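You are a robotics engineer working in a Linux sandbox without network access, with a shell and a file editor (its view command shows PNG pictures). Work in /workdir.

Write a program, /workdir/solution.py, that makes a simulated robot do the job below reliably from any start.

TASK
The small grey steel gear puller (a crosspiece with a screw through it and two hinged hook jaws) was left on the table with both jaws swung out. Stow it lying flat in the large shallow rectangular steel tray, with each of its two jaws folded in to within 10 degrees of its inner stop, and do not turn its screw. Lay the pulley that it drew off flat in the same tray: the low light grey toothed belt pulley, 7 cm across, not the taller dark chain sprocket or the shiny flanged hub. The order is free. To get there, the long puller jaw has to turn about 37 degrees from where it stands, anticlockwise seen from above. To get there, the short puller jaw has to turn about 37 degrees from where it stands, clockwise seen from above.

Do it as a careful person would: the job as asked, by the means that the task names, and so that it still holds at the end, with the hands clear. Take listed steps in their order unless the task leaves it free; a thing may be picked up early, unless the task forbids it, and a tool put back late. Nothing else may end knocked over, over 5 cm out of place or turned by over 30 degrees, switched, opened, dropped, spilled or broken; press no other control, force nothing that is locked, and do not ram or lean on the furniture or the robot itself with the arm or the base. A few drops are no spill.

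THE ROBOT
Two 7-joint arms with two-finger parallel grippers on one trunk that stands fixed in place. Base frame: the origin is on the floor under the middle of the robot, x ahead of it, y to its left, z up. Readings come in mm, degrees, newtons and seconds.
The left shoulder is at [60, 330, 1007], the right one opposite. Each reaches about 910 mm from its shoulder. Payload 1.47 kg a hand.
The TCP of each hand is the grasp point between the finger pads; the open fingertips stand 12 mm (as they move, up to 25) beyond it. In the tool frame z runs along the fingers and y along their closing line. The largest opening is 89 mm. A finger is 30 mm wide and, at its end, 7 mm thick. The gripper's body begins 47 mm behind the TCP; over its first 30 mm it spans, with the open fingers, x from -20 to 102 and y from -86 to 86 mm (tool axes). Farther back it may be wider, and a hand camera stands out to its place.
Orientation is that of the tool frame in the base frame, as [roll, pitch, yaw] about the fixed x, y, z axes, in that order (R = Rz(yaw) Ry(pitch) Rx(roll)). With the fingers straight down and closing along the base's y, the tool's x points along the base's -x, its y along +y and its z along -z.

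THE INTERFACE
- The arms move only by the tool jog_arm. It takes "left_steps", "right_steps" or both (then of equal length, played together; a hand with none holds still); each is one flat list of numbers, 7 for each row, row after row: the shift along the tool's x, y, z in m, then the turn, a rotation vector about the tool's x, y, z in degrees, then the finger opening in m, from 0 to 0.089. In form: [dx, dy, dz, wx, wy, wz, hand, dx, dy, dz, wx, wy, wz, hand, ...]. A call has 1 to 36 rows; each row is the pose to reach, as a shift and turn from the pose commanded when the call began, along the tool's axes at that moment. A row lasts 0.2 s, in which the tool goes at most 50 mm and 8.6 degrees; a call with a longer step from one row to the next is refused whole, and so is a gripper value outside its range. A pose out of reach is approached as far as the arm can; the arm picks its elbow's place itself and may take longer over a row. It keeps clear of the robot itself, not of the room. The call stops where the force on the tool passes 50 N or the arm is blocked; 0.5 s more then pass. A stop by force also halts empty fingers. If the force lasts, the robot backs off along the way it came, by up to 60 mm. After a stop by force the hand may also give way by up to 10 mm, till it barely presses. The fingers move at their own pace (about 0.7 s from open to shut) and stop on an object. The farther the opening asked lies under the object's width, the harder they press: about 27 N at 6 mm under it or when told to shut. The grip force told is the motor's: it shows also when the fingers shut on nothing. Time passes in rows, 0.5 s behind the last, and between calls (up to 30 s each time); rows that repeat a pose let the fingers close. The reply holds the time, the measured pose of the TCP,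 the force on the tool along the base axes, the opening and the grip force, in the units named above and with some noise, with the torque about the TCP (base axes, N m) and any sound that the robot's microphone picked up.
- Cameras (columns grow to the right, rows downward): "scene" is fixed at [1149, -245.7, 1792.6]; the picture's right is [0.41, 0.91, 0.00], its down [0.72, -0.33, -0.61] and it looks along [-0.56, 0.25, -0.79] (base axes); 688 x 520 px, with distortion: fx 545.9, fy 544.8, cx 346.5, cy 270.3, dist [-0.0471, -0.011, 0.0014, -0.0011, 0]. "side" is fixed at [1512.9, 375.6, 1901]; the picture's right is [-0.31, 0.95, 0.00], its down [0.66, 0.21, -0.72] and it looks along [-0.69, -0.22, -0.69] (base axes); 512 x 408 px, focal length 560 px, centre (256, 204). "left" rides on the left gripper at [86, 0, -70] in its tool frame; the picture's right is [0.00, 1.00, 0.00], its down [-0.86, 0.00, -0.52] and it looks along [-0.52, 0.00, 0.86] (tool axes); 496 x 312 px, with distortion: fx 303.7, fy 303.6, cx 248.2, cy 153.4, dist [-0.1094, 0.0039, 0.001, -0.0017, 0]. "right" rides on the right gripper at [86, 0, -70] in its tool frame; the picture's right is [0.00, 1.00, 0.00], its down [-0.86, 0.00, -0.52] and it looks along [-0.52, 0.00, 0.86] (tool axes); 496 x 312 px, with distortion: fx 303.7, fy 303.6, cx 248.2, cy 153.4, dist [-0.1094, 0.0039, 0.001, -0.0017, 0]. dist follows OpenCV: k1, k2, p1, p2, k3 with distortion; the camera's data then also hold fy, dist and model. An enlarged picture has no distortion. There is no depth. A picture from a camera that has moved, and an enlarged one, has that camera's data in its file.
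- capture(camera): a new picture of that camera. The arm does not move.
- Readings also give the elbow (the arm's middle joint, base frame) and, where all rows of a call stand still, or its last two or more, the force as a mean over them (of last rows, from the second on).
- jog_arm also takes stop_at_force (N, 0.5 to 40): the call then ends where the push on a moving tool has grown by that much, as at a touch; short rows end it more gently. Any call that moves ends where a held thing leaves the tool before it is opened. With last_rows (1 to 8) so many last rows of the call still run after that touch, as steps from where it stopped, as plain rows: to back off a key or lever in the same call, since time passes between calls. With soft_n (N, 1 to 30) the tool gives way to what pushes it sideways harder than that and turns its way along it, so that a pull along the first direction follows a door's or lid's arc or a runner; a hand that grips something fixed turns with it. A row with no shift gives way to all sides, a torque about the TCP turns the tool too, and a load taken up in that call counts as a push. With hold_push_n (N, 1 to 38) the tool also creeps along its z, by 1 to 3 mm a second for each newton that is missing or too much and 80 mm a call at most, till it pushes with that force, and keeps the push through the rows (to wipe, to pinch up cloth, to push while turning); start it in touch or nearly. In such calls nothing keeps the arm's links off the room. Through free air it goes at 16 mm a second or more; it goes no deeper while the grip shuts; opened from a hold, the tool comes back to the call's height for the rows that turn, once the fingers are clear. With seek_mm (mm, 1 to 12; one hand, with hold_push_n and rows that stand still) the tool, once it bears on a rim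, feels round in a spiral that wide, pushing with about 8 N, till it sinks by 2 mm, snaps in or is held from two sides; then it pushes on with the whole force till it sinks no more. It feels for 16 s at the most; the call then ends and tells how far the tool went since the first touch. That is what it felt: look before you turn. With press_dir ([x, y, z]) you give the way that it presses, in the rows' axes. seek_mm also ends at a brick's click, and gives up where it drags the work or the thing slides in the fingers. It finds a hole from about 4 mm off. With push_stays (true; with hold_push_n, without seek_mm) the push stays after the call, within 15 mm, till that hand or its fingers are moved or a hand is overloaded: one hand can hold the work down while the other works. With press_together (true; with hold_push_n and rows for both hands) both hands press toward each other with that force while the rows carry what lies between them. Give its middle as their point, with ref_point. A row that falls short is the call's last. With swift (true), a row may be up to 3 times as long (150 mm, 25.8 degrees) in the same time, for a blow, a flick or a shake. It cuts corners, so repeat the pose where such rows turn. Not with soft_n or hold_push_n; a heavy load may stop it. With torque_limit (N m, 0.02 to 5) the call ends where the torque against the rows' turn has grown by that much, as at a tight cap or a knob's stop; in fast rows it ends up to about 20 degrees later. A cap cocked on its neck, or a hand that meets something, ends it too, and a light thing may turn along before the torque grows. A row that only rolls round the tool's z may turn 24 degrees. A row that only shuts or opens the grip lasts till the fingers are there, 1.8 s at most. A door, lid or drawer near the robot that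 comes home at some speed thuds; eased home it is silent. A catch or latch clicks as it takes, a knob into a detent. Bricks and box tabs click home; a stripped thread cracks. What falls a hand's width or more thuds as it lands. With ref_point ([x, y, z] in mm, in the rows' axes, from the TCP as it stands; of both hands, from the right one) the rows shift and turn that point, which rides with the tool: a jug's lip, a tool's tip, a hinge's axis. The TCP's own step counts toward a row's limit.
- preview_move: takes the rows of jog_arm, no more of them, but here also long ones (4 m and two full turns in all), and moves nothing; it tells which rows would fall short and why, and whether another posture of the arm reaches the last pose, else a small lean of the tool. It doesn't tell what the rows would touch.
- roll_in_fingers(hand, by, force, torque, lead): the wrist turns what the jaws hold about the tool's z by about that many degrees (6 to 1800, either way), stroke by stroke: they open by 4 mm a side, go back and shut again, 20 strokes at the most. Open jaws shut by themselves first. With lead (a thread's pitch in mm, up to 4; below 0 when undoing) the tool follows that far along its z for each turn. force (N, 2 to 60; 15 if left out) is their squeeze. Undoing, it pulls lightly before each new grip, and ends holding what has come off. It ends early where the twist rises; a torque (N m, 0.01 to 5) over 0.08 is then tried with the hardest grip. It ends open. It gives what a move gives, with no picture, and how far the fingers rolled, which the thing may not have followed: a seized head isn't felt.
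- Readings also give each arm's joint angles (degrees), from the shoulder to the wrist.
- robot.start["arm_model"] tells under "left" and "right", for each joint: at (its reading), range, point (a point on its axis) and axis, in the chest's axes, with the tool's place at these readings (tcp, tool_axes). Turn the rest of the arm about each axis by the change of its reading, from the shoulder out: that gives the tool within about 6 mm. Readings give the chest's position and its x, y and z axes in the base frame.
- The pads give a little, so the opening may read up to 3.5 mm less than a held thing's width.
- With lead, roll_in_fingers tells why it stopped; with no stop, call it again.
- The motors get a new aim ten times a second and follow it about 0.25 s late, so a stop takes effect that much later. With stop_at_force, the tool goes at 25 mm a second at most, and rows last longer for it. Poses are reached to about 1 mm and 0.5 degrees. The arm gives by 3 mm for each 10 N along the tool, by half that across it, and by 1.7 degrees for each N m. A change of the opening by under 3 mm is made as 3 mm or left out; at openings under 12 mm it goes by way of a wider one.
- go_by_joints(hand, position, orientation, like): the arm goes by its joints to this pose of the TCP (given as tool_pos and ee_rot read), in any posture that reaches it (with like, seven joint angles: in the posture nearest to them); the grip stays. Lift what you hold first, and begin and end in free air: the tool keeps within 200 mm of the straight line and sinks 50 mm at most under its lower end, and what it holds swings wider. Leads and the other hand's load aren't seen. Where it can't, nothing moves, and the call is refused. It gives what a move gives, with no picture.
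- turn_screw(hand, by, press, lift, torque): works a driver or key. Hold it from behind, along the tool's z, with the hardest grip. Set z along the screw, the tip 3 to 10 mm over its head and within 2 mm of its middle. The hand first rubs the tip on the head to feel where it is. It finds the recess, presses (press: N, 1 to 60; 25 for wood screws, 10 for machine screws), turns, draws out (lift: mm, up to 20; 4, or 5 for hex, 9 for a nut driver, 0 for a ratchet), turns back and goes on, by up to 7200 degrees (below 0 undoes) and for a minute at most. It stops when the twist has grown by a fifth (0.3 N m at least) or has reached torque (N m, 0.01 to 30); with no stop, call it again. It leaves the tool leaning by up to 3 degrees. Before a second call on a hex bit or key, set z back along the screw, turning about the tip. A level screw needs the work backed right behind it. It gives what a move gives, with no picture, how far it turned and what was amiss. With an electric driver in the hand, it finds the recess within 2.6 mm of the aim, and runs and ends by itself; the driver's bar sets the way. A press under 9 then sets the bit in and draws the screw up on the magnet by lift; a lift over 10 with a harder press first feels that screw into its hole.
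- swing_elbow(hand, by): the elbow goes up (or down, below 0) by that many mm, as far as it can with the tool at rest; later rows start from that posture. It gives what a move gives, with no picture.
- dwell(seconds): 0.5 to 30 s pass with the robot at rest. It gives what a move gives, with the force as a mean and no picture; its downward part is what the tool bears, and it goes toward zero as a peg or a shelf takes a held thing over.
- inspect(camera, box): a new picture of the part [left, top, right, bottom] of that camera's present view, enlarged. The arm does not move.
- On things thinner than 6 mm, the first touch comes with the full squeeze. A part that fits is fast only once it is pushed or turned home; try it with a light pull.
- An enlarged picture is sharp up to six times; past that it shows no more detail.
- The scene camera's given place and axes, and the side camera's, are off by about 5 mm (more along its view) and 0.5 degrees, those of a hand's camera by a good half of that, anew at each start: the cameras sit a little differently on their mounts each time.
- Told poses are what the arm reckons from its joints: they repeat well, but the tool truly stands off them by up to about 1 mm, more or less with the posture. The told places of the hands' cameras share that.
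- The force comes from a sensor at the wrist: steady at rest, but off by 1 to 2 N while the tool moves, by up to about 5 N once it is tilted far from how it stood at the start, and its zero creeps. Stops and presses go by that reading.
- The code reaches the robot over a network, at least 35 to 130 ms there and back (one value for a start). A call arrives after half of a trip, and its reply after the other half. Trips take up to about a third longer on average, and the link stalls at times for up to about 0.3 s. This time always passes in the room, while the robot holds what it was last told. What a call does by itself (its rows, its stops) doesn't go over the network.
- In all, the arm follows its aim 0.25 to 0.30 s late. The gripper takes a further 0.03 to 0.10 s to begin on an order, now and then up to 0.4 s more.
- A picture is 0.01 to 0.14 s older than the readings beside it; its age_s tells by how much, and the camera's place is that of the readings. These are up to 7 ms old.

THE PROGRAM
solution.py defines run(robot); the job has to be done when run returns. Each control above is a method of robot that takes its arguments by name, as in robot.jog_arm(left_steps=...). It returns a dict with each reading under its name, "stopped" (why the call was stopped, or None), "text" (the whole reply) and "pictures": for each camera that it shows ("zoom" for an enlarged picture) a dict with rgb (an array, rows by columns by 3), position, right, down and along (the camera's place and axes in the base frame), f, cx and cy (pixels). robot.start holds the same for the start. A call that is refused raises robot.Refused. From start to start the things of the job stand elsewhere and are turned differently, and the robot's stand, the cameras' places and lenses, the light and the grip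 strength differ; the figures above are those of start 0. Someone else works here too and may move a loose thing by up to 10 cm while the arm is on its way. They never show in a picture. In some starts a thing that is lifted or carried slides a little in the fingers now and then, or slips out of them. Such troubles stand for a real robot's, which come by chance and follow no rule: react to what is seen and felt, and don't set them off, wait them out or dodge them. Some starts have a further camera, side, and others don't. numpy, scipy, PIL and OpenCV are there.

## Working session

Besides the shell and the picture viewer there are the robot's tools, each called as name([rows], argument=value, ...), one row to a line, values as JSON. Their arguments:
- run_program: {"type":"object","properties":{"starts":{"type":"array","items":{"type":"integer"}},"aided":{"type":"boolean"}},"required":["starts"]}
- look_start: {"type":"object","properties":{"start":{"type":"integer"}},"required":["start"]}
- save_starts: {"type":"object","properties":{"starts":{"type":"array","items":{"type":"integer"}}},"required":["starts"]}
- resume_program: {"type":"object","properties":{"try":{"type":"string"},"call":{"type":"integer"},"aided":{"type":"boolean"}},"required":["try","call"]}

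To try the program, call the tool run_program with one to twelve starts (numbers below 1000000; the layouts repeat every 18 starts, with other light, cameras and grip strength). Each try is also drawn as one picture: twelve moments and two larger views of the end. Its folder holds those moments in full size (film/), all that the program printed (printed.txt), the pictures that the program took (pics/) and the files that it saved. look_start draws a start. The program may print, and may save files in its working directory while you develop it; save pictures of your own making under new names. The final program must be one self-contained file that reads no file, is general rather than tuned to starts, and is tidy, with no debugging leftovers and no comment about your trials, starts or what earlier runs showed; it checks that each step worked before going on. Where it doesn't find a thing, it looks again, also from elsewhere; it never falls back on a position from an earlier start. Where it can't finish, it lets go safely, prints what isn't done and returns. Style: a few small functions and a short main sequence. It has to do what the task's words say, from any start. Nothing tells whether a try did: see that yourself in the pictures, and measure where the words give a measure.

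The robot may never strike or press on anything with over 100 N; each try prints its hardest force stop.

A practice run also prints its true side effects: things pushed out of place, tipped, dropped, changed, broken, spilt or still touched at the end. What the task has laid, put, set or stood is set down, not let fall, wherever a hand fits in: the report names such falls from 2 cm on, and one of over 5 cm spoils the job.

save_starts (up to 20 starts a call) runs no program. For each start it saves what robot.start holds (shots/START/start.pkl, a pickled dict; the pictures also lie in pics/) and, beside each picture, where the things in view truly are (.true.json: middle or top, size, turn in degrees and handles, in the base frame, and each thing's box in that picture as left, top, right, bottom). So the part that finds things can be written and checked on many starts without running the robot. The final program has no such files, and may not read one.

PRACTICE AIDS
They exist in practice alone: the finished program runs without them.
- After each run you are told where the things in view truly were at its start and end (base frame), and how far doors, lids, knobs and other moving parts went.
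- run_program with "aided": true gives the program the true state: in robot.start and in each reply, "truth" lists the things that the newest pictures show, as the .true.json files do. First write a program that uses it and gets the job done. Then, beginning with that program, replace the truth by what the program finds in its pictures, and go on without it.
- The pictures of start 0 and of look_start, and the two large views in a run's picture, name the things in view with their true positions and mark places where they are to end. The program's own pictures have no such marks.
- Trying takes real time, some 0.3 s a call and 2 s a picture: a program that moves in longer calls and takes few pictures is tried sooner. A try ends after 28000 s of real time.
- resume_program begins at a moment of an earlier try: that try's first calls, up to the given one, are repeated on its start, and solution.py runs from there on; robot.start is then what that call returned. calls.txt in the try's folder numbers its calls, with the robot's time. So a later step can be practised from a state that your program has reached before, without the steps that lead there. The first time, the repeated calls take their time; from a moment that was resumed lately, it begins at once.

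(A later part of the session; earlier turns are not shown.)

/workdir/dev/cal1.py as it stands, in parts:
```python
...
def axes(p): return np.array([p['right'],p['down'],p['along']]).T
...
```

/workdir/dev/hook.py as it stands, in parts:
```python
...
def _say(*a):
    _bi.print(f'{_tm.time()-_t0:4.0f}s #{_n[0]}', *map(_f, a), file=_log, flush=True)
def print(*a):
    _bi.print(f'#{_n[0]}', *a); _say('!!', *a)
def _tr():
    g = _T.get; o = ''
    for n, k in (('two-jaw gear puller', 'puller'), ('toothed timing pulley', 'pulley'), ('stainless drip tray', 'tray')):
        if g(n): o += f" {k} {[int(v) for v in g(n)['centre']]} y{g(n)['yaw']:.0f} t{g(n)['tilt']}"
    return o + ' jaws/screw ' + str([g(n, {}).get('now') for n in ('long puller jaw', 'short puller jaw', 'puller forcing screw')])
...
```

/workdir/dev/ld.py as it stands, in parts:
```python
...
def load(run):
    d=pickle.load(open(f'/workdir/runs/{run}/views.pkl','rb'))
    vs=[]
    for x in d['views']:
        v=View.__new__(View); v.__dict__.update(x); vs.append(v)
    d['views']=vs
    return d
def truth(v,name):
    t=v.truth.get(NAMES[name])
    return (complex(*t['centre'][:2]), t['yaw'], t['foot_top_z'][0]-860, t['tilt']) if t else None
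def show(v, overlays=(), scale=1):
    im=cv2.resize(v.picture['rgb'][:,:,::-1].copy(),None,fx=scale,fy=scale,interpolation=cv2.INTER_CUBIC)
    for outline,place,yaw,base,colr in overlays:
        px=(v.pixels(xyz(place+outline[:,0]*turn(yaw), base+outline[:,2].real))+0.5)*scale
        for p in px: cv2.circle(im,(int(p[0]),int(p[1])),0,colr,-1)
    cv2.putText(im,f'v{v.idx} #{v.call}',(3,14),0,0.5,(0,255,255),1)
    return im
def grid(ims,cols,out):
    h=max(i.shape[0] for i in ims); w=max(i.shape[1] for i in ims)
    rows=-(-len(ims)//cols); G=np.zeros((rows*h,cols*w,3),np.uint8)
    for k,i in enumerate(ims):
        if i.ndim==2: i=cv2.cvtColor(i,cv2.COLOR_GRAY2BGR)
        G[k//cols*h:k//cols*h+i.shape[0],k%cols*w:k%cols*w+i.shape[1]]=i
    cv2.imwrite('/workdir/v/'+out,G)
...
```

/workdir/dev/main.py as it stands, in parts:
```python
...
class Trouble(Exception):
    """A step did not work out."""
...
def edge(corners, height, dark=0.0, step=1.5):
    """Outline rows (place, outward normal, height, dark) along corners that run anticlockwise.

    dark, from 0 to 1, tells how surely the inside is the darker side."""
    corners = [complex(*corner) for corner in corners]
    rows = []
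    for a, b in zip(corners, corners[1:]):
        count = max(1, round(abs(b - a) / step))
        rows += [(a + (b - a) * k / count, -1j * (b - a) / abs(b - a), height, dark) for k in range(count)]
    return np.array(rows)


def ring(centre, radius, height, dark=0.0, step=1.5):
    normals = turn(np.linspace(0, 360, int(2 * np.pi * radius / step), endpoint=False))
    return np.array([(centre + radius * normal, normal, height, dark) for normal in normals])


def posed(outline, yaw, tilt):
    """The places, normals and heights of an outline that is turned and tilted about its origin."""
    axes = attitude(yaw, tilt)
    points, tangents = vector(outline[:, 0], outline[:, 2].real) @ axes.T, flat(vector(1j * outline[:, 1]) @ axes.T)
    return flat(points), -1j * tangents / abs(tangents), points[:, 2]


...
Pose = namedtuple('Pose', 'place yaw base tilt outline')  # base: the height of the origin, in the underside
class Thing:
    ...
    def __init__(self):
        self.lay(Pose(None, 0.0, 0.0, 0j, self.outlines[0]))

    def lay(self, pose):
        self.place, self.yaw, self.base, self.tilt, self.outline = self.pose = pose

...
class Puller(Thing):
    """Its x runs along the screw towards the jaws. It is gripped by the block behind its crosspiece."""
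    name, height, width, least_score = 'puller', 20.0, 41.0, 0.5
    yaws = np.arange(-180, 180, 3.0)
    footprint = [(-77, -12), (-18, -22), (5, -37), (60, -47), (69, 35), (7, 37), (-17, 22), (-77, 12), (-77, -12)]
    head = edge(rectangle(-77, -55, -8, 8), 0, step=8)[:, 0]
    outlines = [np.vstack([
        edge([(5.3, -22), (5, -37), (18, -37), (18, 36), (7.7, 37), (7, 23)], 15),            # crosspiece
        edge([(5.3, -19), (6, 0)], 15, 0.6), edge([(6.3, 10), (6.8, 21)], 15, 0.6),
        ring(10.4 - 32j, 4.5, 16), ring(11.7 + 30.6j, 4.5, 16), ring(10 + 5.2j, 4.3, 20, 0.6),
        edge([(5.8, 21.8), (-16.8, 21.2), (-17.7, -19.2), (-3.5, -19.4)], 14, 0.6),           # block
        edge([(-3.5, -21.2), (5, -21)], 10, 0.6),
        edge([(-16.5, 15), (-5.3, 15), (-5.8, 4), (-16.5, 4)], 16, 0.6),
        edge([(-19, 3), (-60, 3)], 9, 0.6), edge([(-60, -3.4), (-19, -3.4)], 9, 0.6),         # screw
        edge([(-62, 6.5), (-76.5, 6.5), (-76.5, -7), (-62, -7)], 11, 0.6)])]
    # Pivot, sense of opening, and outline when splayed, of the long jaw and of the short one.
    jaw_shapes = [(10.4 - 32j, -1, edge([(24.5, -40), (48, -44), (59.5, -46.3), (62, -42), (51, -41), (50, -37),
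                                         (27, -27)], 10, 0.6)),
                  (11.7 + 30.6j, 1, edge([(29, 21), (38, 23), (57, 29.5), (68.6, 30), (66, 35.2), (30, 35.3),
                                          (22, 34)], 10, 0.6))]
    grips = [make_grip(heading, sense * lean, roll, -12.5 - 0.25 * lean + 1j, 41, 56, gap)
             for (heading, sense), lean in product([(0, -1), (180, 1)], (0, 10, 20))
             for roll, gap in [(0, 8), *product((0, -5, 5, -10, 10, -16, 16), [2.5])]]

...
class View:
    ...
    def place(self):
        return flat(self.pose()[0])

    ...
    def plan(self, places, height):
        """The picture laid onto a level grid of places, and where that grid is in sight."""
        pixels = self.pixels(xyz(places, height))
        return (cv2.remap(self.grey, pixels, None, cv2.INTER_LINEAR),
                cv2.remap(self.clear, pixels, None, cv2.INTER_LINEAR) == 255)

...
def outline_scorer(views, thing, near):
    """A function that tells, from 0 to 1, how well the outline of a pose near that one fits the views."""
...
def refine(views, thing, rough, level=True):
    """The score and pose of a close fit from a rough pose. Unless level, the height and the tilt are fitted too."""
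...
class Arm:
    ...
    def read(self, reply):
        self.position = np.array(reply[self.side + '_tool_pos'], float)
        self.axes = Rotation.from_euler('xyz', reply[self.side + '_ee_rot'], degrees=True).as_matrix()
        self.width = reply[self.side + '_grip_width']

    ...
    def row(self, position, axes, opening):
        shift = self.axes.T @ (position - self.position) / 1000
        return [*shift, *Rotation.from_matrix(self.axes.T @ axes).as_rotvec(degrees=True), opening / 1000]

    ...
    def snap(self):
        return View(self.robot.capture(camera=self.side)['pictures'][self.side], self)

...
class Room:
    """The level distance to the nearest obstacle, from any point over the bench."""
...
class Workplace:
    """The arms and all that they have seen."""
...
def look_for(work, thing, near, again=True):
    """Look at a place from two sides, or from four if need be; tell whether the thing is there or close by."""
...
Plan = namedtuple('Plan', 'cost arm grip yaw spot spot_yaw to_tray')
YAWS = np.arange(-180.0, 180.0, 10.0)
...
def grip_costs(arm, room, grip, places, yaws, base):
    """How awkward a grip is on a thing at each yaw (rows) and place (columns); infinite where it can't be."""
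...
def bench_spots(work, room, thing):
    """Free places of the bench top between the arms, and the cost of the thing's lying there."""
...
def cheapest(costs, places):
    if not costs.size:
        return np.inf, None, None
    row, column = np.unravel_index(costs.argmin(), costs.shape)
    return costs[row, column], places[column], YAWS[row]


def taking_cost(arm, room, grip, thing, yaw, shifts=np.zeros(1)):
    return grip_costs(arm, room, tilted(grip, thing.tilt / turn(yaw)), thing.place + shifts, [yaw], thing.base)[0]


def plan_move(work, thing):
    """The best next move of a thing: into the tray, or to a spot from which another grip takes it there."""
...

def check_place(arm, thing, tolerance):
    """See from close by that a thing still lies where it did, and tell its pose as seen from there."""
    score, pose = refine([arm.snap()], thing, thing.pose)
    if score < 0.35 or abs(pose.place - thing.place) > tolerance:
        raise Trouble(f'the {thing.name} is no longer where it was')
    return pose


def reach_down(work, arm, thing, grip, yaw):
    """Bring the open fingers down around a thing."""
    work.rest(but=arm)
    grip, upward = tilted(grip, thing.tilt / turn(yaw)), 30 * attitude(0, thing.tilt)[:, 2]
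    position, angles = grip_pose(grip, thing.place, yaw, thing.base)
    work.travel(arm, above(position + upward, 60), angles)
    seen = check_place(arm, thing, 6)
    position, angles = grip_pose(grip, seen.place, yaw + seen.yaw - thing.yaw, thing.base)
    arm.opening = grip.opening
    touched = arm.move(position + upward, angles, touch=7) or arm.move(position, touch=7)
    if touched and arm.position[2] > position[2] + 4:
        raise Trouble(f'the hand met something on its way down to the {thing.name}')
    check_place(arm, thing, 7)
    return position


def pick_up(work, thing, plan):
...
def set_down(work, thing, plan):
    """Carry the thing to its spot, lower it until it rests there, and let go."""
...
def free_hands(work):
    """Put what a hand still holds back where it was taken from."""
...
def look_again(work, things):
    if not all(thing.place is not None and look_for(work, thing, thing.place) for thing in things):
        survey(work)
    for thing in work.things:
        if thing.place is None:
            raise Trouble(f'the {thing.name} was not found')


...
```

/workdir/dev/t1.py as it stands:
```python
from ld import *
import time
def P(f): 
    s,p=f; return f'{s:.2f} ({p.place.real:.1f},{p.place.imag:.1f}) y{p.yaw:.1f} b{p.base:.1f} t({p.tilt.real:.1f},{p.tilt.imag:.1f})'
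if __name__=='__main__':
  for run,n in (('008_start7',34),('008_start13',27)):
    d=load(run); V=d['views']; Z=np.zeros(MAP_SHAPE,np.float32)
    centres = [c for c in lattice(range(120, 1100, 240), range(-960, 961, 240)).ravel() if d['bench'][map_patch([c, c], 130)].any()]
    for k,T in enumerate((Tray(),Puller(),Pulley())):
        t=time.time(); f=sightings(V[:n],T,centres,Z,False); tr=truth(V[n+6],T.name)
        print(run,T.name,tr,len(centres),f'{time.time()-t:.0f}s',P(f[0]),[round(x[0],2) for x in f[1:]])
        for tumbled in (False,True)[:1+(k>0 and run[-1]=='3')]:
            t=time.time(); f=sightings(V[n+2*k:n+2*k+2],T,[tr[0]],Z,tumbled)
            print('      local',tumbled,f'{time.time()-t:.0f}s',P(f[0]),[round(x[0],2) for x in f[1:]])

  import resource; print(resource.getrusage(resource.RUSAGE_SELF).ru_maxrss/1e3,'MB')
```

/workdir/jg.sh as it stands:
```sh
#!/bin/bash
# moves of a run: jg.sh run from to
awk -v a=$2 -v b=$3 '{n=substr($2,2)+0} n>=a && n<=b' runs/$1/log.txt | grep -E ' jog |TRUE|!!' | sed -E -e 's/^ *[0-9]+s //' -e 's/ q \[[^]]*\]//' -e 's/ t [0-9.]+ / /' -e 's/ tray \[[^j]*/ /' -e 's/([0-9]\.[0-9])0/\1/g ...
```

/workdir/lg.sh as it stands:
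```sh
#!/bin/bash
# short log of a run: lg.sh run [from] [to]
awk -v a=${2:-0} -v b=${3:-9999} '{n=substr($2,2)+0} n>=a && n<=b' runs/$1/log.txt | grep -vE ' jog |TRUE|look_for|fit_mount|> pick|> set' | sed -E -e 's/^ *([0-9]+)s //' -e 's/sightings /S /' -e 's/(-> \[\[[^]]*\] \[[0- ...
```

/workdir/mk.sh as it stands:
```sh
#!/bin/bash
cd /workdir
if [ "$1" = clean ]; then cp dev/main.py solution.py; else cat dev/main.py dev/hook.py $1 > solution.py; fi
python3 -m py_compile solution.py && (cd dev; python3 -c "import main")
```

```bash
cd /workdir && for r in 010_start7 010_start13; do ./lg.sh $r | grep refine1; done; ./lg.sh 010_start15 86 141 | grep -v ' S \|measure'; cd dev; python3 - <<'EOF'
from ld import *
ims=[]
V=load('010_start15')['views']
for v in V:
    if v.call in (112,115) or 86<v.call<96:
        p,y,b,t=truth(v,'puller'); im=show(v,[(Puller.outlines[0],p,y,b,(0,0,255))])
        im[cv2.Canny(v.clear,50,100)>0]=(0,255,0); ims.append(im)
grid(ims,2,'a3.png')
EOF
```

```text
#104 refine1 v40 puller 0.71 (0.0,-0.1) -0.36
#107 refine1 v41 puller 0.41 (-0.2,0.4) 0.61
#113 refine1 v42 tray 0.78 (-0.3,2.0) 0.81
#124 refine1 v45 puller 0.74 (-0.4,-0.1) -0.50
#127 refine1 v46 puller 0.72 (-1.5,-0.1) -0.17
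#144 refine1 v49 pulley 0.82 (-0.0,0.8) 0.00
#147 refine1 v50 pulley 0.87 (-0.3,1.3) 0.00
#153 refine1 v51 tray 0.95 (0.4,-0.2) -0.03
#91 refine1 v33 puller 0.54 (0.5,1.5) -0.00
#94 refine1 v34 puller 0.52 (0.9,0.0) 0.16
#101 refine1 v35 tray 0.96 (0.4,-0.4) 0.17
#112 refine1 v38 puller 0.69 (-0.2,0.3) 0.09
#115 refine1 v39 puller 0.70 (0.5,0.0) -0.13
#132 refine1 v42 pulley 0.87 (1.7,1.8) 0.00
#135 refine1 v43 pulley 0.89 (2.0,1.8) 0.00
#141 refine1 v44 tray 0.92 (0.4,-1.4) 0.79
#87 plan_move puller -> 15 right g(0 l0 r0 h26) -19 (520,-241) 20 True
#87 way_out -> (0.0,0.0)
#92 refine1 v33 puller 0.70 (-0.3,-0.2) 0.19
#95 refine1 v34 puller 0.47 (-0.1,0.2) 0.44
#101 refine1 v35 tray 0.68 (-0.6,-1.1) 0.04
#109 plan_fold -> 2.80 right g(-5 l0 r0 h14)
#109 > fold_jaws right
#112 refine1 v38 puller 0.63 (-1.5,-0.5) 0.05
#115 refine1 v39 puller 0.00 (0.0,0.0) 0.00
#115 !! Looking again: the puller is no longer where it was
#132 plan_fold -> 2.80 right g(-5 l0 r0 h14)
#132 > fold_jaws right
#137 refine1 v46 puller 0.66 (-1.3,-0.1) 0.04
#140 refine1 v47 puller 0.00 (0.0,0.0) 0.00
#140 !! Looking again: the puller is no longer where it was
```

View /workdir/v/a3.png

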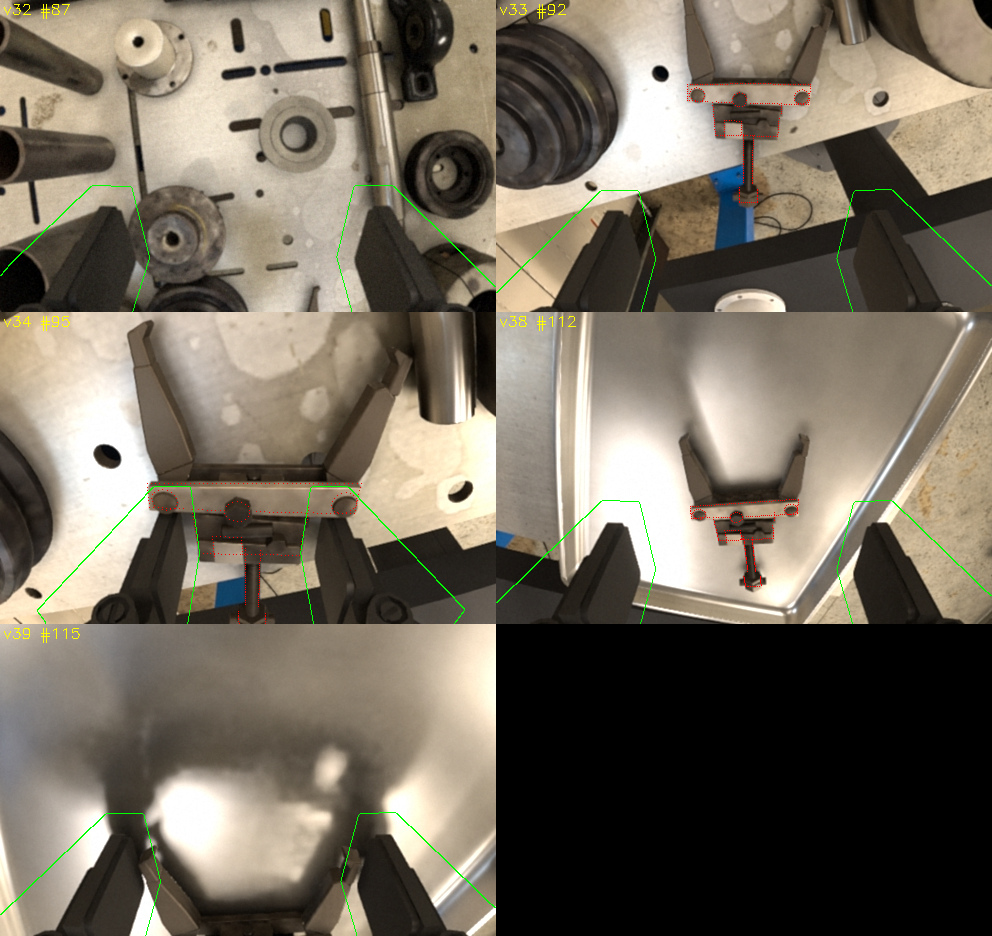

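```bash
cd /workdir/dev && cat > t3.py <<'EOF'
from t1 import *
segs={'cpA':edge([(5.3,-22),(5,-37)],15),'cpB':edge([(5,-37),(18,-37)],15),'cpFront':edge([(18,-37),(18,36)],15),'cpC':edge([(18,36),(7.7,37)],15),'cpD':edge([(7.7,37),(7,23)],15),
'cpE':edge([(5.3,-19),(6,0)],15),'cpF':edge([(6.3,10),(6.8,21)],15),'r1':ring(10.4-32j,4.5,16),'r2':ring(11.7+30.6j,4.5,16),'r3':ring(10+5.2j,4.3,20),
'bL':edge([(5.8,21.8),(-16.8,21.2)],14),'bBack':edge([(-16.8,21.2),(-17.7,-19.2)],14),'bR':edge([(-17.7,-19.2),(-3.5,-19.4)],14),'bR2':edge([(-3.5,-21.2),(5,-21)],10),
'p1':edge([(-16.5,15),(-5.3,15)],16),'p2':edge([(-5.3,15),(-5.8,4)],16),'p3':edge([(-5.8,4),(-16.5,4)],16),'s1':edge([(-19,3),(-60,3)],9),'s2':edge([(-60,-3.4),(-19,-3.4)],9),
'h1':edge([(-62,6.5),(-76.5,6.5)],11),'h2':edge([(-76.5,6.5),(-76.5,-7)],11),'h3':edge([(-76.5,-7),(-62,-7)],11)}
T=Puller(); S=[]
for run in sys.argv[1:]:
    V=load(run)['views'][:56]
    for v in V[26:]:
        p,y,b,t=truth(v,'puller')
        if t>0 or b>5 or abs(p-v.place)>170: continue
        s,g=refine([v],T,Pose(p,y,b,0j,T.outline))
        if s>0.38 and abs(g.place-p)<3: S.append((outline_scorer([v],T,g),g,v.height))
print(len(S),sum(h<250 for *_,h in S))
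for n,o in segs.items():
    def sc(dn,dh,dark=0):
        q=o.copy(); q[:,0]+=dn*q[:,1]; q[:,2]+=dh; q[:,3]=dark
        return np.mean([f(g._replace(outline=q)) for f,g,h in S])
    best=max((sc(dn,dh),dn,dh) for dn in np.arange(-1.2,1.3,.4) for dh in np.arange(-6,6.1,1.5))
    print(n,f'h{o[0,2].real:.0f} {sc(0,0):.2f} -> {best[0]:.2f} dn {best[1]:.1f} dh {best[2]:.1f} signed {sc(best[1],best[2],1):.2f}')
EOF
python3 t3.py 007_start0 008_start12 008_start17 010_start7 010_start13
```

```text
90 14
cpA h15 0.59 -> 0.59 dn 0.0 dh 0.0 signed -0.54
cpB h15 0.24 -> 0.27 dn 0.4 dh 0.0 signed -0.09
cpFront h15 0.79 -> 0.79 dn 0.0 dh 0.0 signed -0.80
cpC h15 0.44 -> 0.46 dn 0.4 dh 0.0 signed -0.05
cpD h15 0.34 -> 0.40 dn 0.4 dh 0.0 signed -0.24
cpE h15 0.97 -> 0.97 dn 0.0 dh 0.0 signed 0.98
cpF h15 0.91 -> 0.91 dn 0.0 dh 0.0 signed 0.97
r1 h16 0.72 -> 0.75 dn -0.4 dh 0.0 signed 0.86
r2 h16 0.70 -> 0.72 dn -0.4 dh 0.0 signed 0.82
r3 h20 0.56 -> 0.57 dn -0.4 dh 0.0 signed 0.44
bL h14 0.55 -> 0.56 dn 0.4 dh 0.0 signed 0.59
bBack h14 0.45 -> 0.52 dn 0.0 dh 3.0 signed 0.12
bR h14 0.58 -> 0.58 dn 0.0 dh 0.0 signed 0.75
bR2 h10 0.40 -> 0.42 dn 0.4 dh 0.0 signed 0.60
p1 h16 0.72 -> 0.74 dn 0.4 dh 1.5 signed 0.90
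p2 h16 0.77 -> 0.89 dn -1.2 dh 1.5 signed 0.96
p3 h16 0.75 -> 0.86 dn -0.8 dh 3.0 signed 0.95
s1 h9 0.88 -> 0.88 dn 0.0 dh 0.0 signed 0.93
s2 h9 0.88 -> 0.88 dn -0.4 dh 0.0 signed 0.90
h1 h11 0.15 -> 0.17 dn 0.8 dh -6.0 signed 0.44
h2 h11 0.38 -> 0.51 dn 0.4 dh 3.0 signed 0.68
h3 h11 0.12 -> 0.12 dn 0.0 dh 0.0 signed 0.30
```

```bash
cd /workdir/dev && cat > ed.py <<'EOF'
s=open('/workdir/dev/main.py').read()
def rep(a,b,n=1):
    global s
    assert s.count(a)==n,(a,s.count(a))
    s=s.replace(a,b)
def between(a,b,new):
    global s
    i=s.index(a); j=s.index(b,i) if b else len(s)
    s=s[:i]+new+s[j:]
def save(): open('/workdir/dev/main.py','w').write(s)
EOF
python3 - <<'EOF'
from ed import *
between("        edge([(5.3, -22)","    # Pivot, sense",'''        edge([(5, -37.4), (18, -37.4)], 15), edge([(18, 36.4), (7.3, 37.4), (6.6, 23)], 15),      # crosspiece
        edge([(5.3, -22), (5, -37)], 15, -0.6), edge([(18, -37), (18, 36)], 15, -0.6),
        ring(10.4 - 32j, 4.1, 16, 0.6), ring(11.7 + 30.6j, 4.1, 16, 0.6), ring(10 + 5.2j, 4, 20, 0.6),
        edge([(5.3, -19), (6, 0)], 15, 0.6), edge([(6.3, 10), (6.8, 21)], 15, 0.6),               # block
        edge([(5.8, 22), (-16.8, 21.4)], 14, 0.6), edge([(-16.8, 21.2), (-17.7, -19.2)], 17),
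        edge([(-17.7, -19.2), (-3.5, -19.4)], 14, 0.6), edge([(-3.5, -21.6), (5, -21.4)], 10, 0.6),
        edge([(-16.5, 15.4), (-6.5, 15.4), (-7, 4.8), (-16.5, 4.8)], 18, 0.6),
        edge([(-19, 3), (-60, 3)], 9, 0.6), edge([(-60, -3.2), (-19, -3.2)], 9, 0.6),             # screw
        edge([(-62, 6.5), (-77, 6.5), (-77, -7), (-62, -7)], 11, 0.6)])]
''')
rep("dark, from 0 to 1, tells how surely the inside is the darker side.","dark, from -1 to 1, tells how surely the inside is the brighter or the darker side.")
rep("""        self.lay(Pose(None, 0.0, 0.0, 0j, self.outlines[0]))
""","""        self.lay(Pose(None, 0.0, 0.0, 0j, self.outlines[0]))
        self.missed_at = np.inf  # where a look from close by last failed to see it
""")
between("def check_place","def reach_down",'''def check_place(arm, thing, tolerance):
    """See from close by that a thing still lies where it did, and tell its pose as seen from there."""
    view = arm.snap()
    score, pose = refine([view], thing, thing.pose)
    if score > 0.35 and abs(pose.place - thing.place) < tolerance:
        return pose
    points, _, heights = posed(thing.outline, thing.yaw, thing.tilt)
    out_of_sight = view.plan(thing.place + points[None], thing.base + heights)[1].mean() < 0.15
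    if out_of_sight or abs(thing.missed_at - thing.place) < 3:  # or a proper look has found it there after all
        return thing.pose
    thing.missed_at = thing.place
    raise Trouble(f'the {thing.name} is no longer where it was')


''')
save()
EOF
python3 t2.py 007_start0 008_start12 008_start13 008_start17 010_start7 010_start13 | grep puller; cd ..; ./mk.sh
```

```text
puller 29 mean [ 0.87  0.01  1.29 -0.37  0.95  2.17  2.72] min [ 0.73  0.    0.18 -2.29 -1.71  0.66  0.68] max [0.92 0.02 2.46 0.63 3.38 5.19 5.52]
puller 18 mean [ 0.86 -0.36  0.72 -0.02] min [ 0.63 -2.36 -0.38 -0.78] max [1.05 1.72 2.37 0.54]
```

run_program(starts=[15,2,5,10,14], aided=true)

```text
start 15: the program ran to its end; ended at 335 s after 170 calls; force stops 0; side effects: none; picture: runs/011_start15/film.png
truly, at the start (base frame, mm): two-jaw gear puller middle [479.0, 193.0, 871.0], turned -19.0 degrees; drip tray top [552.0, -223.0, 864.0], turned 88.0 degrees; long puller jaw middle [497.0, 149.0, 868.0], turned to 33.1 degrees (shut -4.0, open 45.0); short puller jaw middle [523.0, 209.0, 868.0], turned to 35.0 degrees (shut -4.0, open 45.0); toothed timing pulley middle [705.0, 205.0, 873.0], turned 35.0 degrees; pitted thin-wall tube middle [542.0, 404.0, 925.0], turned 0.0 degrees; split coupling cover middle [524.0, 60.0, 892.0], turned 0.0 degrees; black step pulley middle [528.0, 324.0, 888.0], turned 0.0 degrees; wide steel tube middle [630.0, 410.0, 924.0], turned 0.0 degrees; puller forcing screw middle [432.0, 209.0, 868.0], turned to 1440.0 degrees (shut 0.0, open 6912.0); flanged chain sprocket middle [631.0, 323.0, 887.0], turned 0.0 degrees; stainless drip tray middle [552.0, -223.0, 870.0], turned 88.0 degrees; seamed steel pipe middle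 [712.0, 403.0, 925.0], turned 0.0 degrees; dark v-belt sheave middle [648.0, 54.0, 872.0], turned 0.0 degrees; polished stepped shaft middle [673.0, 122.0, 873.0], turned 0.0 degrees; narrow rusty pipe middle [788.0, 405.0, 925.0], turned 0.0 degrees
truly, at the end (base frame, mm): two-jaw gear puller middle [517.0, -242.0, 875.0], turned 20.0 degrees; drip tray top [552.0, -223.0, 864.0], turned 88.0 degrees; long puller jaw middle [552.0, -252.0, 872.0], turned to -4.0 degrees (shut -4.0, open 45.0); short puller jaw middle [540.0, -218.0, 872.0], turned to -4.0 degrees (shut -4.0, open 45.0); toothed timing pulley middle [632.0, -195.0, 877.0], turned 79.0 degrees; pitted thin-wall tube middle [542.0, 404.0, 925.0], turned 0.0 degrees; puller forcing screw middle [471.0, -259.0, 872.0], turned to 1440.0 degrees (shut 0.0, open 6912.0); black step pulley middle [528.0, 324.0, 888.0], turned 0.0 degrees; stainless drip tray middle [552.0, -223.0, 870.0], turned 88.0 degrees; wide steel tube middle [630.0, 410.0, 924.0], turned 0.0 degrees; flanged chain sprocket middle [631.0, 323.0, 887.0], turned 0.0 degrees; split coupling cover middle [524.0, 60.0, 892.0], turned 0.0 degrees; seamed steel pipe middle [712.0, 403.0, 925.0], turned 0.0 degrees
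truly, parts that move: long puller jaw turns from -4 (shut) to 45 (open) degrees: 33.1 at the start, -4 to 33.1 on the way, -4 at the end; short puller jaw turns from -4 (shut) to 45 (open) degrees: 35 at the start, -4 to 35 on the way, -4 at the end; puller forcing screw turns from 0 (shut) to 6912 (open) degrees: 1440 at the start, 1440 to 1440 on the way, 1440 at the end; bearing inner ring turns from 0 (shut) to 360 (open) degrees: 0 at the start, 0 to 0 on the way, 0 at the end; black valve button slides from 0 (shut) to 4 (open) mm: -0 at the start, -0 to -0 on the way, -0 at the end; puller screw point slides from 0 (shut) to 24 (open) mm: 5 at the start, 5 to 5 on the way, 5 at the end

start 2: the program ran to its end; ended at 431 s after 220 calls; force stops 0; side effects: none; picture: runs/011_start2/film.png
truly, at the start (base frame, mm): two-jaw gear puller middle [667.0, 116.0, 871.0], turned -56.0 degrees; drip tray top [650.0, -323.0, 864.0], turned 109.0 degrees; long puller jaw middle [655.0, 69.0, 868.0], turned to 35.0 degrees (shut -4.0, open 45.0); short puller jaw middle [711.0, 103.0, 868.0], turned to 35.0 degrees (shut -4.0, open 45.0); toothed timing pulley middle [800.0, 427.0, 873.0], turned 87.0 degrees; pitted thin-wall tube middle [542.0, 304.0, 925.0], turned 0.0 degrees; black step pulley middle [528.0, 224.0, 888.0], turned 0.0 degrees; split coupling cover middle [524.0, -40.0, 892.0], turned 0.0 degrees; wide steel tube middle [630.0, 310.0, 924.0], turned 0.0 degrees; flanged chain sprocket middle [631.0, 223.0, 887.0], turned 0.0 degrees; puller forcing screw middle [639.0, 157.0, 868.0], turned to 1440.0 degrees (shut 0.0, open 6912.0); dark v-belt sheave middle [648.0, -46.0, 872.0], turned 0.0 degrees; seamed steel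 pipe middle [712.0, 303.0, 925.0], turned 0.0 degrees; polished stepped shaft middle [673.0, 22.0, 873.0], turned 0.0 degrees; stainless drip tray middle [650.0, -323.0, 870.0], turned 109.0 degrees
truly, at the end (base frame, mm): two-jaw gear puller middle [626.0, -318.0, 875.0], turned 11.0 degrees; drip tray top [650.0, -323.0, 864.0], turned 109.0 degrees; long puller jaw middle [659.0, -334.0, 872.0], turned to -4.0 degrees (shut -4.0, open 45.0); short puller jaw middle [653.0, -298.0, 872.0], turned to -4.0 degrees (shut -4.0, open 45.0); toothed timing pulley middle [741.0, -312.0, 877.0], turned -66.0 degrees; pitted thin-wall tube middle [542.0, 304.0, 925.0], turned 0.0 degrees; black step pulley middle [528.0, 224.0, 888.0], turned 0.0 degrees; puller forcing screw middle [578.0, -328.0, 872.0], turned to 1440.0 degrees (shut 0.0, open 6912.0); wide steel tube middle [630.0, 310.0, 924.0], turned 0.0 degrees; flanged chain sprocket middle [631.0, 223.0, 887.0], turned 0.0 degrees; stainless drip tray middle [650.0, -323.0, 870.0], turned 109.0 degrees; split coupling cover middle [524.0, -40.0, 892.0], turned 0.0 degrees; seamed steel pipe middle [712.0, 303.0, 925.0], turned 0.0 degrees
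truly, parts that move: long puller jaw turns from -4 (shut) to 45 (open) degrees: 35 at the start, -4 to 35 on the way, -4 at the end; short puller jaw turns from -4 (shut) to 45 (open) degrees: 35 at the start, -4 to 35 on the way, -4 at the end; puller forcing screw turns from 0 (shut) to 6912 (open) degrees: 1440 at the start, 1440 to 1440 on the way, 1440 at the end; bearing inner ring turns from 0 (shut) to 360 (open) degrees: 0 at the start, 0 to 0 on the way, 0 at the end; black valve button slides from 0 (shut) to 4 (open) mm: -0 at the start, -0 to -0 on the way, -0 at the end; puller screw point slides from 0 (shut) to 24 (open) mm: 5 at the start, 5 to 5 on the way, 5 at the end

start 5: the program ran to its end; ended at 304 s after 164 calls; force stops 0; side effects: none; picture: runs/011_start5/film.png
truly, at the start (base frame, mm): two-jaw gear puller middle [620.0, 108.0, 871.0], turned -29.0 degrees; drip tray top [527.0, -321.0, 864.0], turned -172.0 degrees; long puller jaw middle [631.0, 61.0, 868.0], turned to 35.0 degrees (shut -4.0, open 45.0); short puller jaw middle [666.0, 117.0, 868.0], turned to 35.0 degrees (shut -4.0, open 45.0); toothed timing pulley middle [782.0, 122.0, 873.0], turned 124.0 degrees; split coupling cover middle [524.0, -40.0, 892.0], turned 0.0 degrees; pitted thin-wall tube middle [542.0, 304.0, 925.0], turned 0.0 degrees; black step pulley middle [528.0, 224.0, 888.0], turned 0.0 degrees; stainless drip tray middle [527.0, -321.0, 870.0], turned -172.0 degrees; puller forcing screw middle [577.0, 131.0, 868.0], turned to 1440.0 degrees (shut 0.0, open 6912.0); dark v-belt sheave middle [648.0, -46.0, 872.0], turned 0.0 degrees; wide steel tube middle [630.0, 310.0, 924.0], turned 0.0 degrees; flanged chain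 sprocket middle [631.0, 223.0, 887.0], turned 0.0 degrees; polished stepped shaft middle [673.0, 22.0, 873.0], turned 0.0 degrees; seamed steel pipe middle [712.0, 303.0, 925.0], turned 0.0 degrees
truly, at the end (base frame, mm): two-jaw gear puller middle [512.0, -293.0, 875.0], turned -50.0 degrees; drip tray top [527.0, -321.0, 864.0], turned -172.0 degrees; long puller jaw middle [514.0, -329.0, 872.0], turned to -4.0 degrees (shut -4.0, open 45.0); short puller jaw middle [542.0, -306.0, 872.0], turned to -3.6 degrees (shut -4.0, open 45.0); toothed timing pulley middle [577.0, -395.0, 877.0], turned 65.0 degrees; pitted thin-wall tube middle [542.0, 304.0, 925.0], turned 0.0 degrees; puller forcing screw middle [480.0, -256.0, 872.0], turned to 1440.0 degrees (shut 0.0, open 6912.0); stainless drip tray middle [527.0, -321.0, 870.0], turned -172.0 degrees; black step pulley middle [528.0, 224.0, 888.0], turned 0.0 degrees; wide steel tube middle [630.0, 310.0, 924.0], turned 0.0 degrees; flanged chain sprocket middle [631.0, 223.0, 887.0], turned 0.0 degrees; split coupling cover middle [524.0, -40.0, 892.0], turned 0.0 degrees; seamed steel pipe middle [712.0, 303.0, 925.0], turned 0.0 degrees
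truly, parts that move: long puller jaw turns from -4 (shut) to 45 (open) degrees: 35 at the start, -4 to 35 on the way, -4 at the end; short puller jaw turns from -4 (shut) to 45 (open) degrees: 35 at the start, -3.6 to 35 on the way, -3.6 at the end; puller forcing screw turns from 0 (shut) to 6912 (open) degrees: 1440 at the start, 1440 to 1440 on the way, 1440 at the end; bearing inner ring turns from 0 (shut) to 360 (open) degrees: 0 at the start, 0 to 0 on the way, 0 at the end; black valve button slides from 0 (shut) to 4 (open) mm: -0 at the start, -0 to -0 on the way, -0 at the end; puller screw point slides from 0 (shut) to 24 (open) mm: 5 at the start, 5 to 5 on the way, 5 at the end

start 10: the program ran to its end; ended at 367 s after 185 calls; force stops 0; side effects: none; picture: runs/011_start10/film.png
truly, at the start (base frame, mm): two-jaw gear puller middle [667.0, 166.0, 871.0], turned -56.0 degrees; drip tray top [717.0, -272.0, 864.0], turned 172.0 degrees; long puller jaw middle [655.0, 119.0, 868.0], turned to 35.0 degrees (shut -4.0, open 45.0); short puller jaw middle [711.0, 153.0, 868.0], turned to 35.0 degrees (shut -4.0, open 45.0); toothed timing pulley middle [554.0, 163.0, 873.0], turned 159.0 degrees; split coupling cover middle [524.0, 10.0, 892.0], turned 0.0 degrees; black step pulley middle [528.0, 274.0, 888.0], turned 0.0 degrees; pitted thin-wall tube middle [542.0, 354.0, 925.0], turned 0.0 degrees; dark v-belt sheave middle [648.0, 4.0, 872.0], turned 0.0 degrees; polished stepped shaft middle [673.0, 72.0, 873.0], turned 0.0 degrees; flanged chain sprocket middle [631.0, 273.0, 887.0], turned 0.0 degrees; wide steel tube middle [630.0, 360.0, 924.0], turned 0.0 degrees; puller forcing screw middle [639.0, 207.0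, 868.0], turned to 1440.0 degrees (shut 0.0, open 6912.0); stainless drip tray middle [717.0, -272.0, 870.0], turned 172.0 degrees
truly, at the end (base frame, mm): two-jaw gear puller middle [725.0, -293.0, 875.0], turned -108.0 degrees; drip tray top [717.0, -272.0, 864.0], turned 172.0 degrees; long puller jaw middle [695.0, -314.0, 872.0], turned to -4.0 degrees (shut -4.0, open 45.0); short puller jaw middle [729.0, -325.0, 872.0], turned to -4.0 degrees (shut -4.0, open 45.0); toothed timing pulley middle [688.0, -188.0, 877.0], turned 37.0 degrees; pitted thin-wall tube middle [542.0, 354.0, 925.0], turned 0.0 degrees; black step pulley middle [528.0, 274.0, 888.0], turned 0.0 degrees; wide steel tube middle [630.0, 360.0, 924.0], turned 0.0 degrees; flanged chain sprocket middle [631.0, 273.0, 887.0], turned 0.0 degrees; seamed steel pipe middle [712.0, 353.0, 925.0], turned 0.0 degrees
truly, parts that move: long puller jaw turns from -4 (shut) to 45 (open) degrees: 35 at the start, -4 to 35 on the way, -4 at the end; short puller jaw turns from -4 (shut) to 45 (open) degrees: 35 at the start, -4 to 35.1 on the way, -4 at the end; puller forcing screw turns from 0 (shut) to 6912 (open) degrees: 1440 at the start, 1440 to 1440 on the way, 1440 at the end; bearing inner ring turns from 0 (shut) to 360 (open) degrees: 0 at the start, 0 to 0 on the way, 0 at the end; black valve button slides from 0 (shut) to 4 (open) mm: -0 at the start, -0 to -0 on the way, -0 at the end; puller screw point slides from 0 (shut) to 24 (open) mm: 5 at the start, 5 to 5 on the way, 5 at the end

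start 14: the program ran to its end; ended at 480 s after 251 calls; force stops 0; side effects: none; picture: runs/011_start14/film.png
truly, at the start (base frame, mm): two-jaw gear puller middle [686.0, 169.0, 871.0], turned -85.0 degrees; drip tray top [607.0, -273.0, 864.0], turned -101.0 degrees; long puller jaw middle [653.0, 134.0, 868.0], turned to 35.0 degrees (shut -4.0, open 45.0); short puller jaw middle [719.0, 135.0, 868.0], turned to 35.0 degrees (shut -4.0, open 45.0); toothed timing pulley middle [713.0, 278.0, 873.0], turned 0.0 degrees; split coupling cover middle [524.0, 10.0, 892.0], turned 0.0 degrees; black step pulley middle [528.0, 274.0, 888.0], turned 0.0 degrees; pitted thin-wall tube middle [542.0, 354.0, 925.0], turned 0.0 degrees; dark v-belt sheave middle [648.0, 4.0, 872.0], turned 0.0 degrees; stainless drip tray middle [607.0, -273.0, 870.0], turned -101.0 degrees; flanged chain sprocket middle [631.0, 273.0, 887.0], turned 0.0 degrees; wide steel tube middle [630.0, 360.0, 924.0], turned 0.0 degrees; polished stepped shaft middle [673.0, 72.0, 873.0], turned 0.0 degrees; puller forcing screw middle [682.0, 217.0, 868.0], turned to 1440.0 degrees (shut 0.0, open 6912.0); seamed steel pipe middle [712.0, 353.0, 925.0], turned 0.0 degrees
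truly, at the end (base frame, mm): two-jaw gear puller middle [580.0, -268.0, 875.0], turned -178.0 degrees; drip tray top [607.0, -273.0, 864.0], turned -101.0 degrees; long puller jaw middle [550.0, -247.0, 872.0], turned to -4.0 degrees (shut -4.0, open 45.0); short puller jaw middle [551.0, -283.0, 872.0], turned to -4.0 degrees (shut -4.0, open 45.0); toothed timing pulley middle [679.0, -328.0, 877.0], turned -28.0 degrees; pitted thin-wall tube middle [542.0, 354.0, 925.0], turned 0.0 degrees; black step pulley middle [528.0, 274.0, 888.0], turned 0.0 degrees; wide steel tube middle [630.0, 360.0, 924.0], turned 0.0 degrees; stainless drip tray middle [607.0, -273.0, 870.0], turned -101.0 degrees; flanged chain sprocket middle [631.0, 273.0, 887.0], turned 0.0 degrees; puller forcing screw middle [629.0, -266.0, 872.0], turned to 1439.9 degrees (shut 0.0, open 6912.0); seamed steel pipe middle [712.0, 353.0, 925.0], turned 0.0 degrees
truly, parts that move: long puller jaw turns from -4 (shut) to 45 (open) degrees: 35 at the start, -4 to 35.9 on the way, -4 at the end; short puller jaw turns from -4 (shut) to 45 (open) degrees: 35 at the start, -4 to 36.8 on the way, -4 at the end; puller forcing screw turns from 0 (shut) to 6912 (open) degrees: 1440 at the start, 1439.9 to 1440 on the way, 1439.9 at the end; bearing inner ring turns from 0 (shut) to 360 (open) degrees: 0 at the start, 0 to 0 on the way, 0 at the end; black valve button slides from 0 (shut) to 4 (open) mm: -0 at the start, -0 to -0 on the way, -0 at the end
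#119 Looking again: the puller slipped out of the fingers
```

```bash
cd /workdir && cp dev/main.py dev/main_v2.py && cat > sm.py <<'EOF'
# summary of runs: python3 sm.py 011
import re,sys,glob
for run in sorted(r for a in sys.argv[1:] for r in glob.glob(f'runs/{a}*')):
    L=open(run+'/log.txt').read(); o=run[5:]
    for n in ('tray','puller','pulley'):
        S=re.findall(r'sightings v\d+ \d+ '+n+r'  -> \[\[([\d.]+) <[^>]*>\](?: \[([\d.]+))?',L); R=re.findall(r'refine1 \S+ '+n+r' ([\d.]+)',L)
        o+=f" | {n} {min([a for a,b in S] or ['-'])}/{max([b for a,b in S] or ['-'])} c{min([r for r in R if float(r)>0] or ['-'])}"
    o+=' | '+' '.join(f'{n[-1]}{a[0].upper()}{float(c):.0f}(l{l}r{r})' for n,c,a,l,r in re.findall(r'plan_move +(\w+) -> \[(\S+) (\w+) g\(\S+ l(\S+) r(\S+)',L))
    T=re.findall(r'puller \[.*?\] y\S+ t(\d+) pulley \[.*?\] y\S+ t(\d+)',L)
    if T: o+=f' | tilt {max(int(a) for a,b in T)} {max(int(b) for a,b in T)}'
    print(o.replace(' 0.',' .').replace('/0.','/.').replace('c0.','c.'), L.split('\n')[-2].split()[0])
EOF
python3 sm.py 010 011; ./jg.sh 011_start14 116 120
cat > dev/drop.py <<'EOF'

# ======== drop practice
import random
_drop=[False]; _pl=Arm.play
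def _play(s, rows, **o):
    if _drop[0] and s.load and len(rows) > 8 and not o:
        ys=[(s.position+s.axes@np.array(r[:3])*1000)[1] for r in rows]
        ok=[k for k,y in enumerate(ys) if -230+_Y[0]<y<70+_Y[0]] or list(range(len(rows)))
        k=random.choice(ok); _drop[0]=False
        rows=[list(r) for r in rows[:k+2]]
        for r in rows[k:]: r[6]=(s.load.thing.width+8)/1000
        _pl(s, rows); _pl(s,[s.row(s.position,s.axes,s.opening)]*8)
        return True
    return _pl(s, rows, **o)
Arm.play=_play; _Y=[0]
def _run(robot):
    work=Workplace(robot); look_again(work, work.things); random.seed(robot.start['left_tool_pos'][0]+SEED)
    _Y[0]=_T['polished stepped shaft']['centre'][1]-22
    for thing in [getattr(work,n) for n in ORDER]:
        for i in range(COUNT):
            plan=plan_move(work,thing)
            if thing.place.imag<-100+_Y[0]:
                room=Room(work.heights(without=thing)); arm=work.arms[0]; spots,lying=bench_spots(work,room,thing)
                lying=lying+1000*(spots.imag<50+_Y[0]); c=[]
                for g in thing.grips:
                    tk,yaw=min((taking_cost(arm,room,g,thing,y)[0],y) for y in (np.arange(-180.,180,8) if thing.is_round else [thing.yaw]))
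                    cost,*sp=cheapest(lying+grip_costs(arm,room,g,spots,YAWS,0.0),spots); c.append(Plan(tk+cost,arm,g,yaw,*sp,False))
                plan=min(c,key=lambda p:p.cost)
            try:
                _drop[0]=plan.arm.side=='right'
                pick_up(work,thing,plan); set_down(work,thing,plan)
            except Trouble as e: _say('!!',str(e))
            _drop[0]=False; ok=False
            for j in range(4):
                try:
                    free_hands(work)
                    if not look_for(work,thing,thing.place): _say('RESULT lost',_tr()); break
                    _say('RESULT',j,thing,thing.pose,getattr(thing,'jaws',''),_tr())
                    if not thing.tilt: ok=True; break
                    plan=plan_move(work,thing)
                    if not np.isfinite(plan.cost): _say('RESULT no plan'); break
                    pick_up(work,thing,plan); set_down(work,thing,plan)
                except Trouble as e: _say('RESULT !!',str(e))
            if not ok: break
EOF
(echo "SEED=0;ORDER=['puller','pulley'];COUNT=6"; cat dev/drop.py) > /tmp/d.py; ./mk.sh /tmp/d.py
```

```text
010_start13 | tray .84/.56 c.92 | puller .61/.42 c.52 | pulley .74/.23 c.87 | rR18(l10r0) yR31(l22r0) | tilt 1 0 325s
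010_start15 | tray .84/.78 c.68 | puller .61/.42 c.47 | pulley .70/.41 c- | rR16(l0r0) | tilt 1 0 606s
010_start7 | tray .77/.49 c.78 | puller .64/.38 c.41 | pulley .72/.34 c.82 | rL21(l-10r0) yL29(l30r0) | tilt 1 1 342s
011_start10 | tray .78/.53 c.94 | puller .73/.56 c.59 | pulley .63/.38 c.87 | rL28(l0r0) rR17(l0r0) yR21(l8r0) | tilt 0 0 469s
011_start14 | tray .77/.53 c.87 | puller .78/.44 c.55 | pulley .72/.38 c.71 | rL29(l0r0) rR16(l0r0) rR19(l0r0) yL47(l-10r0) yR22(l0r0) | tilt 1 0 589s
011_start15 | tray .84/.53 c.69 | puller .79/.47 c.80 | pulley .66/.41 c.82 | rR16(l0r0) yL22(l22r0) | tilt 1 1 423s
011_start2 | tray .75/.50 c.92 | puller .69/.50 c.78 | pulley .73/.36 c.83 | rL28(l0r0) rR16(l0r0) yL39(l15r0) yR24(l0r0) | tilt 1 3 536s
011_start5 | tray .82/.56 c.97 | puller .76/.55 c.80 | pulley .68/.36 c.85 | rR24(l0r5) yR29(l38r0) | tilt 0 1 381s
#116 jog r 4 [540 149 886] [179 -0.3 -0.2] w 41 27 F [0.5 0.8 0.0]
#116 TRUE puller [528, 151, 871] y-179 t0 pulley [713, 278, 873] y0 t0 jaws/screw [35, 35, 1440]
#117 jog r 2 [539 149 898] [-179 0.1 -0.2] w 41 27 F [0.3 0.4 -2.6]
#117 TRUE puller [527, 150, 883] y-179 t0 pulley [713, 278, 873] y0 t0 jaws/screw [35, 35, 1440]
#118 jog r 4 [539 149 965] [179 0.2 0.3] w 41 27 F [0.2 0.2 -2.7]
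#118 TRUE puller [527, 151, 951] y-179 t1 pulley [713, 278, 873] y0 t0 jaws/screw [35, 35, 1440]
#119 jog r 20 [578 100 1005] [-179 -1.0 0.2] w 26 0.0 F [0.5 0.4 -0.1] ODD ['heard: thud', 'stopped in row 4 (right hand): the held thing left the tool
#119 TRUE puller [537, 138, 871] y-173 t0 pulley [713, 278, 873] y0 t0 jaws/screw [35, 36, 1439]
#119 !! Looking again: the puller slipped out of the fingers
#120 jog r 7 [578 100 1135] [-170 -11 -0.9] w 26 0.0 F [0.6 0.5 -0.2]
```

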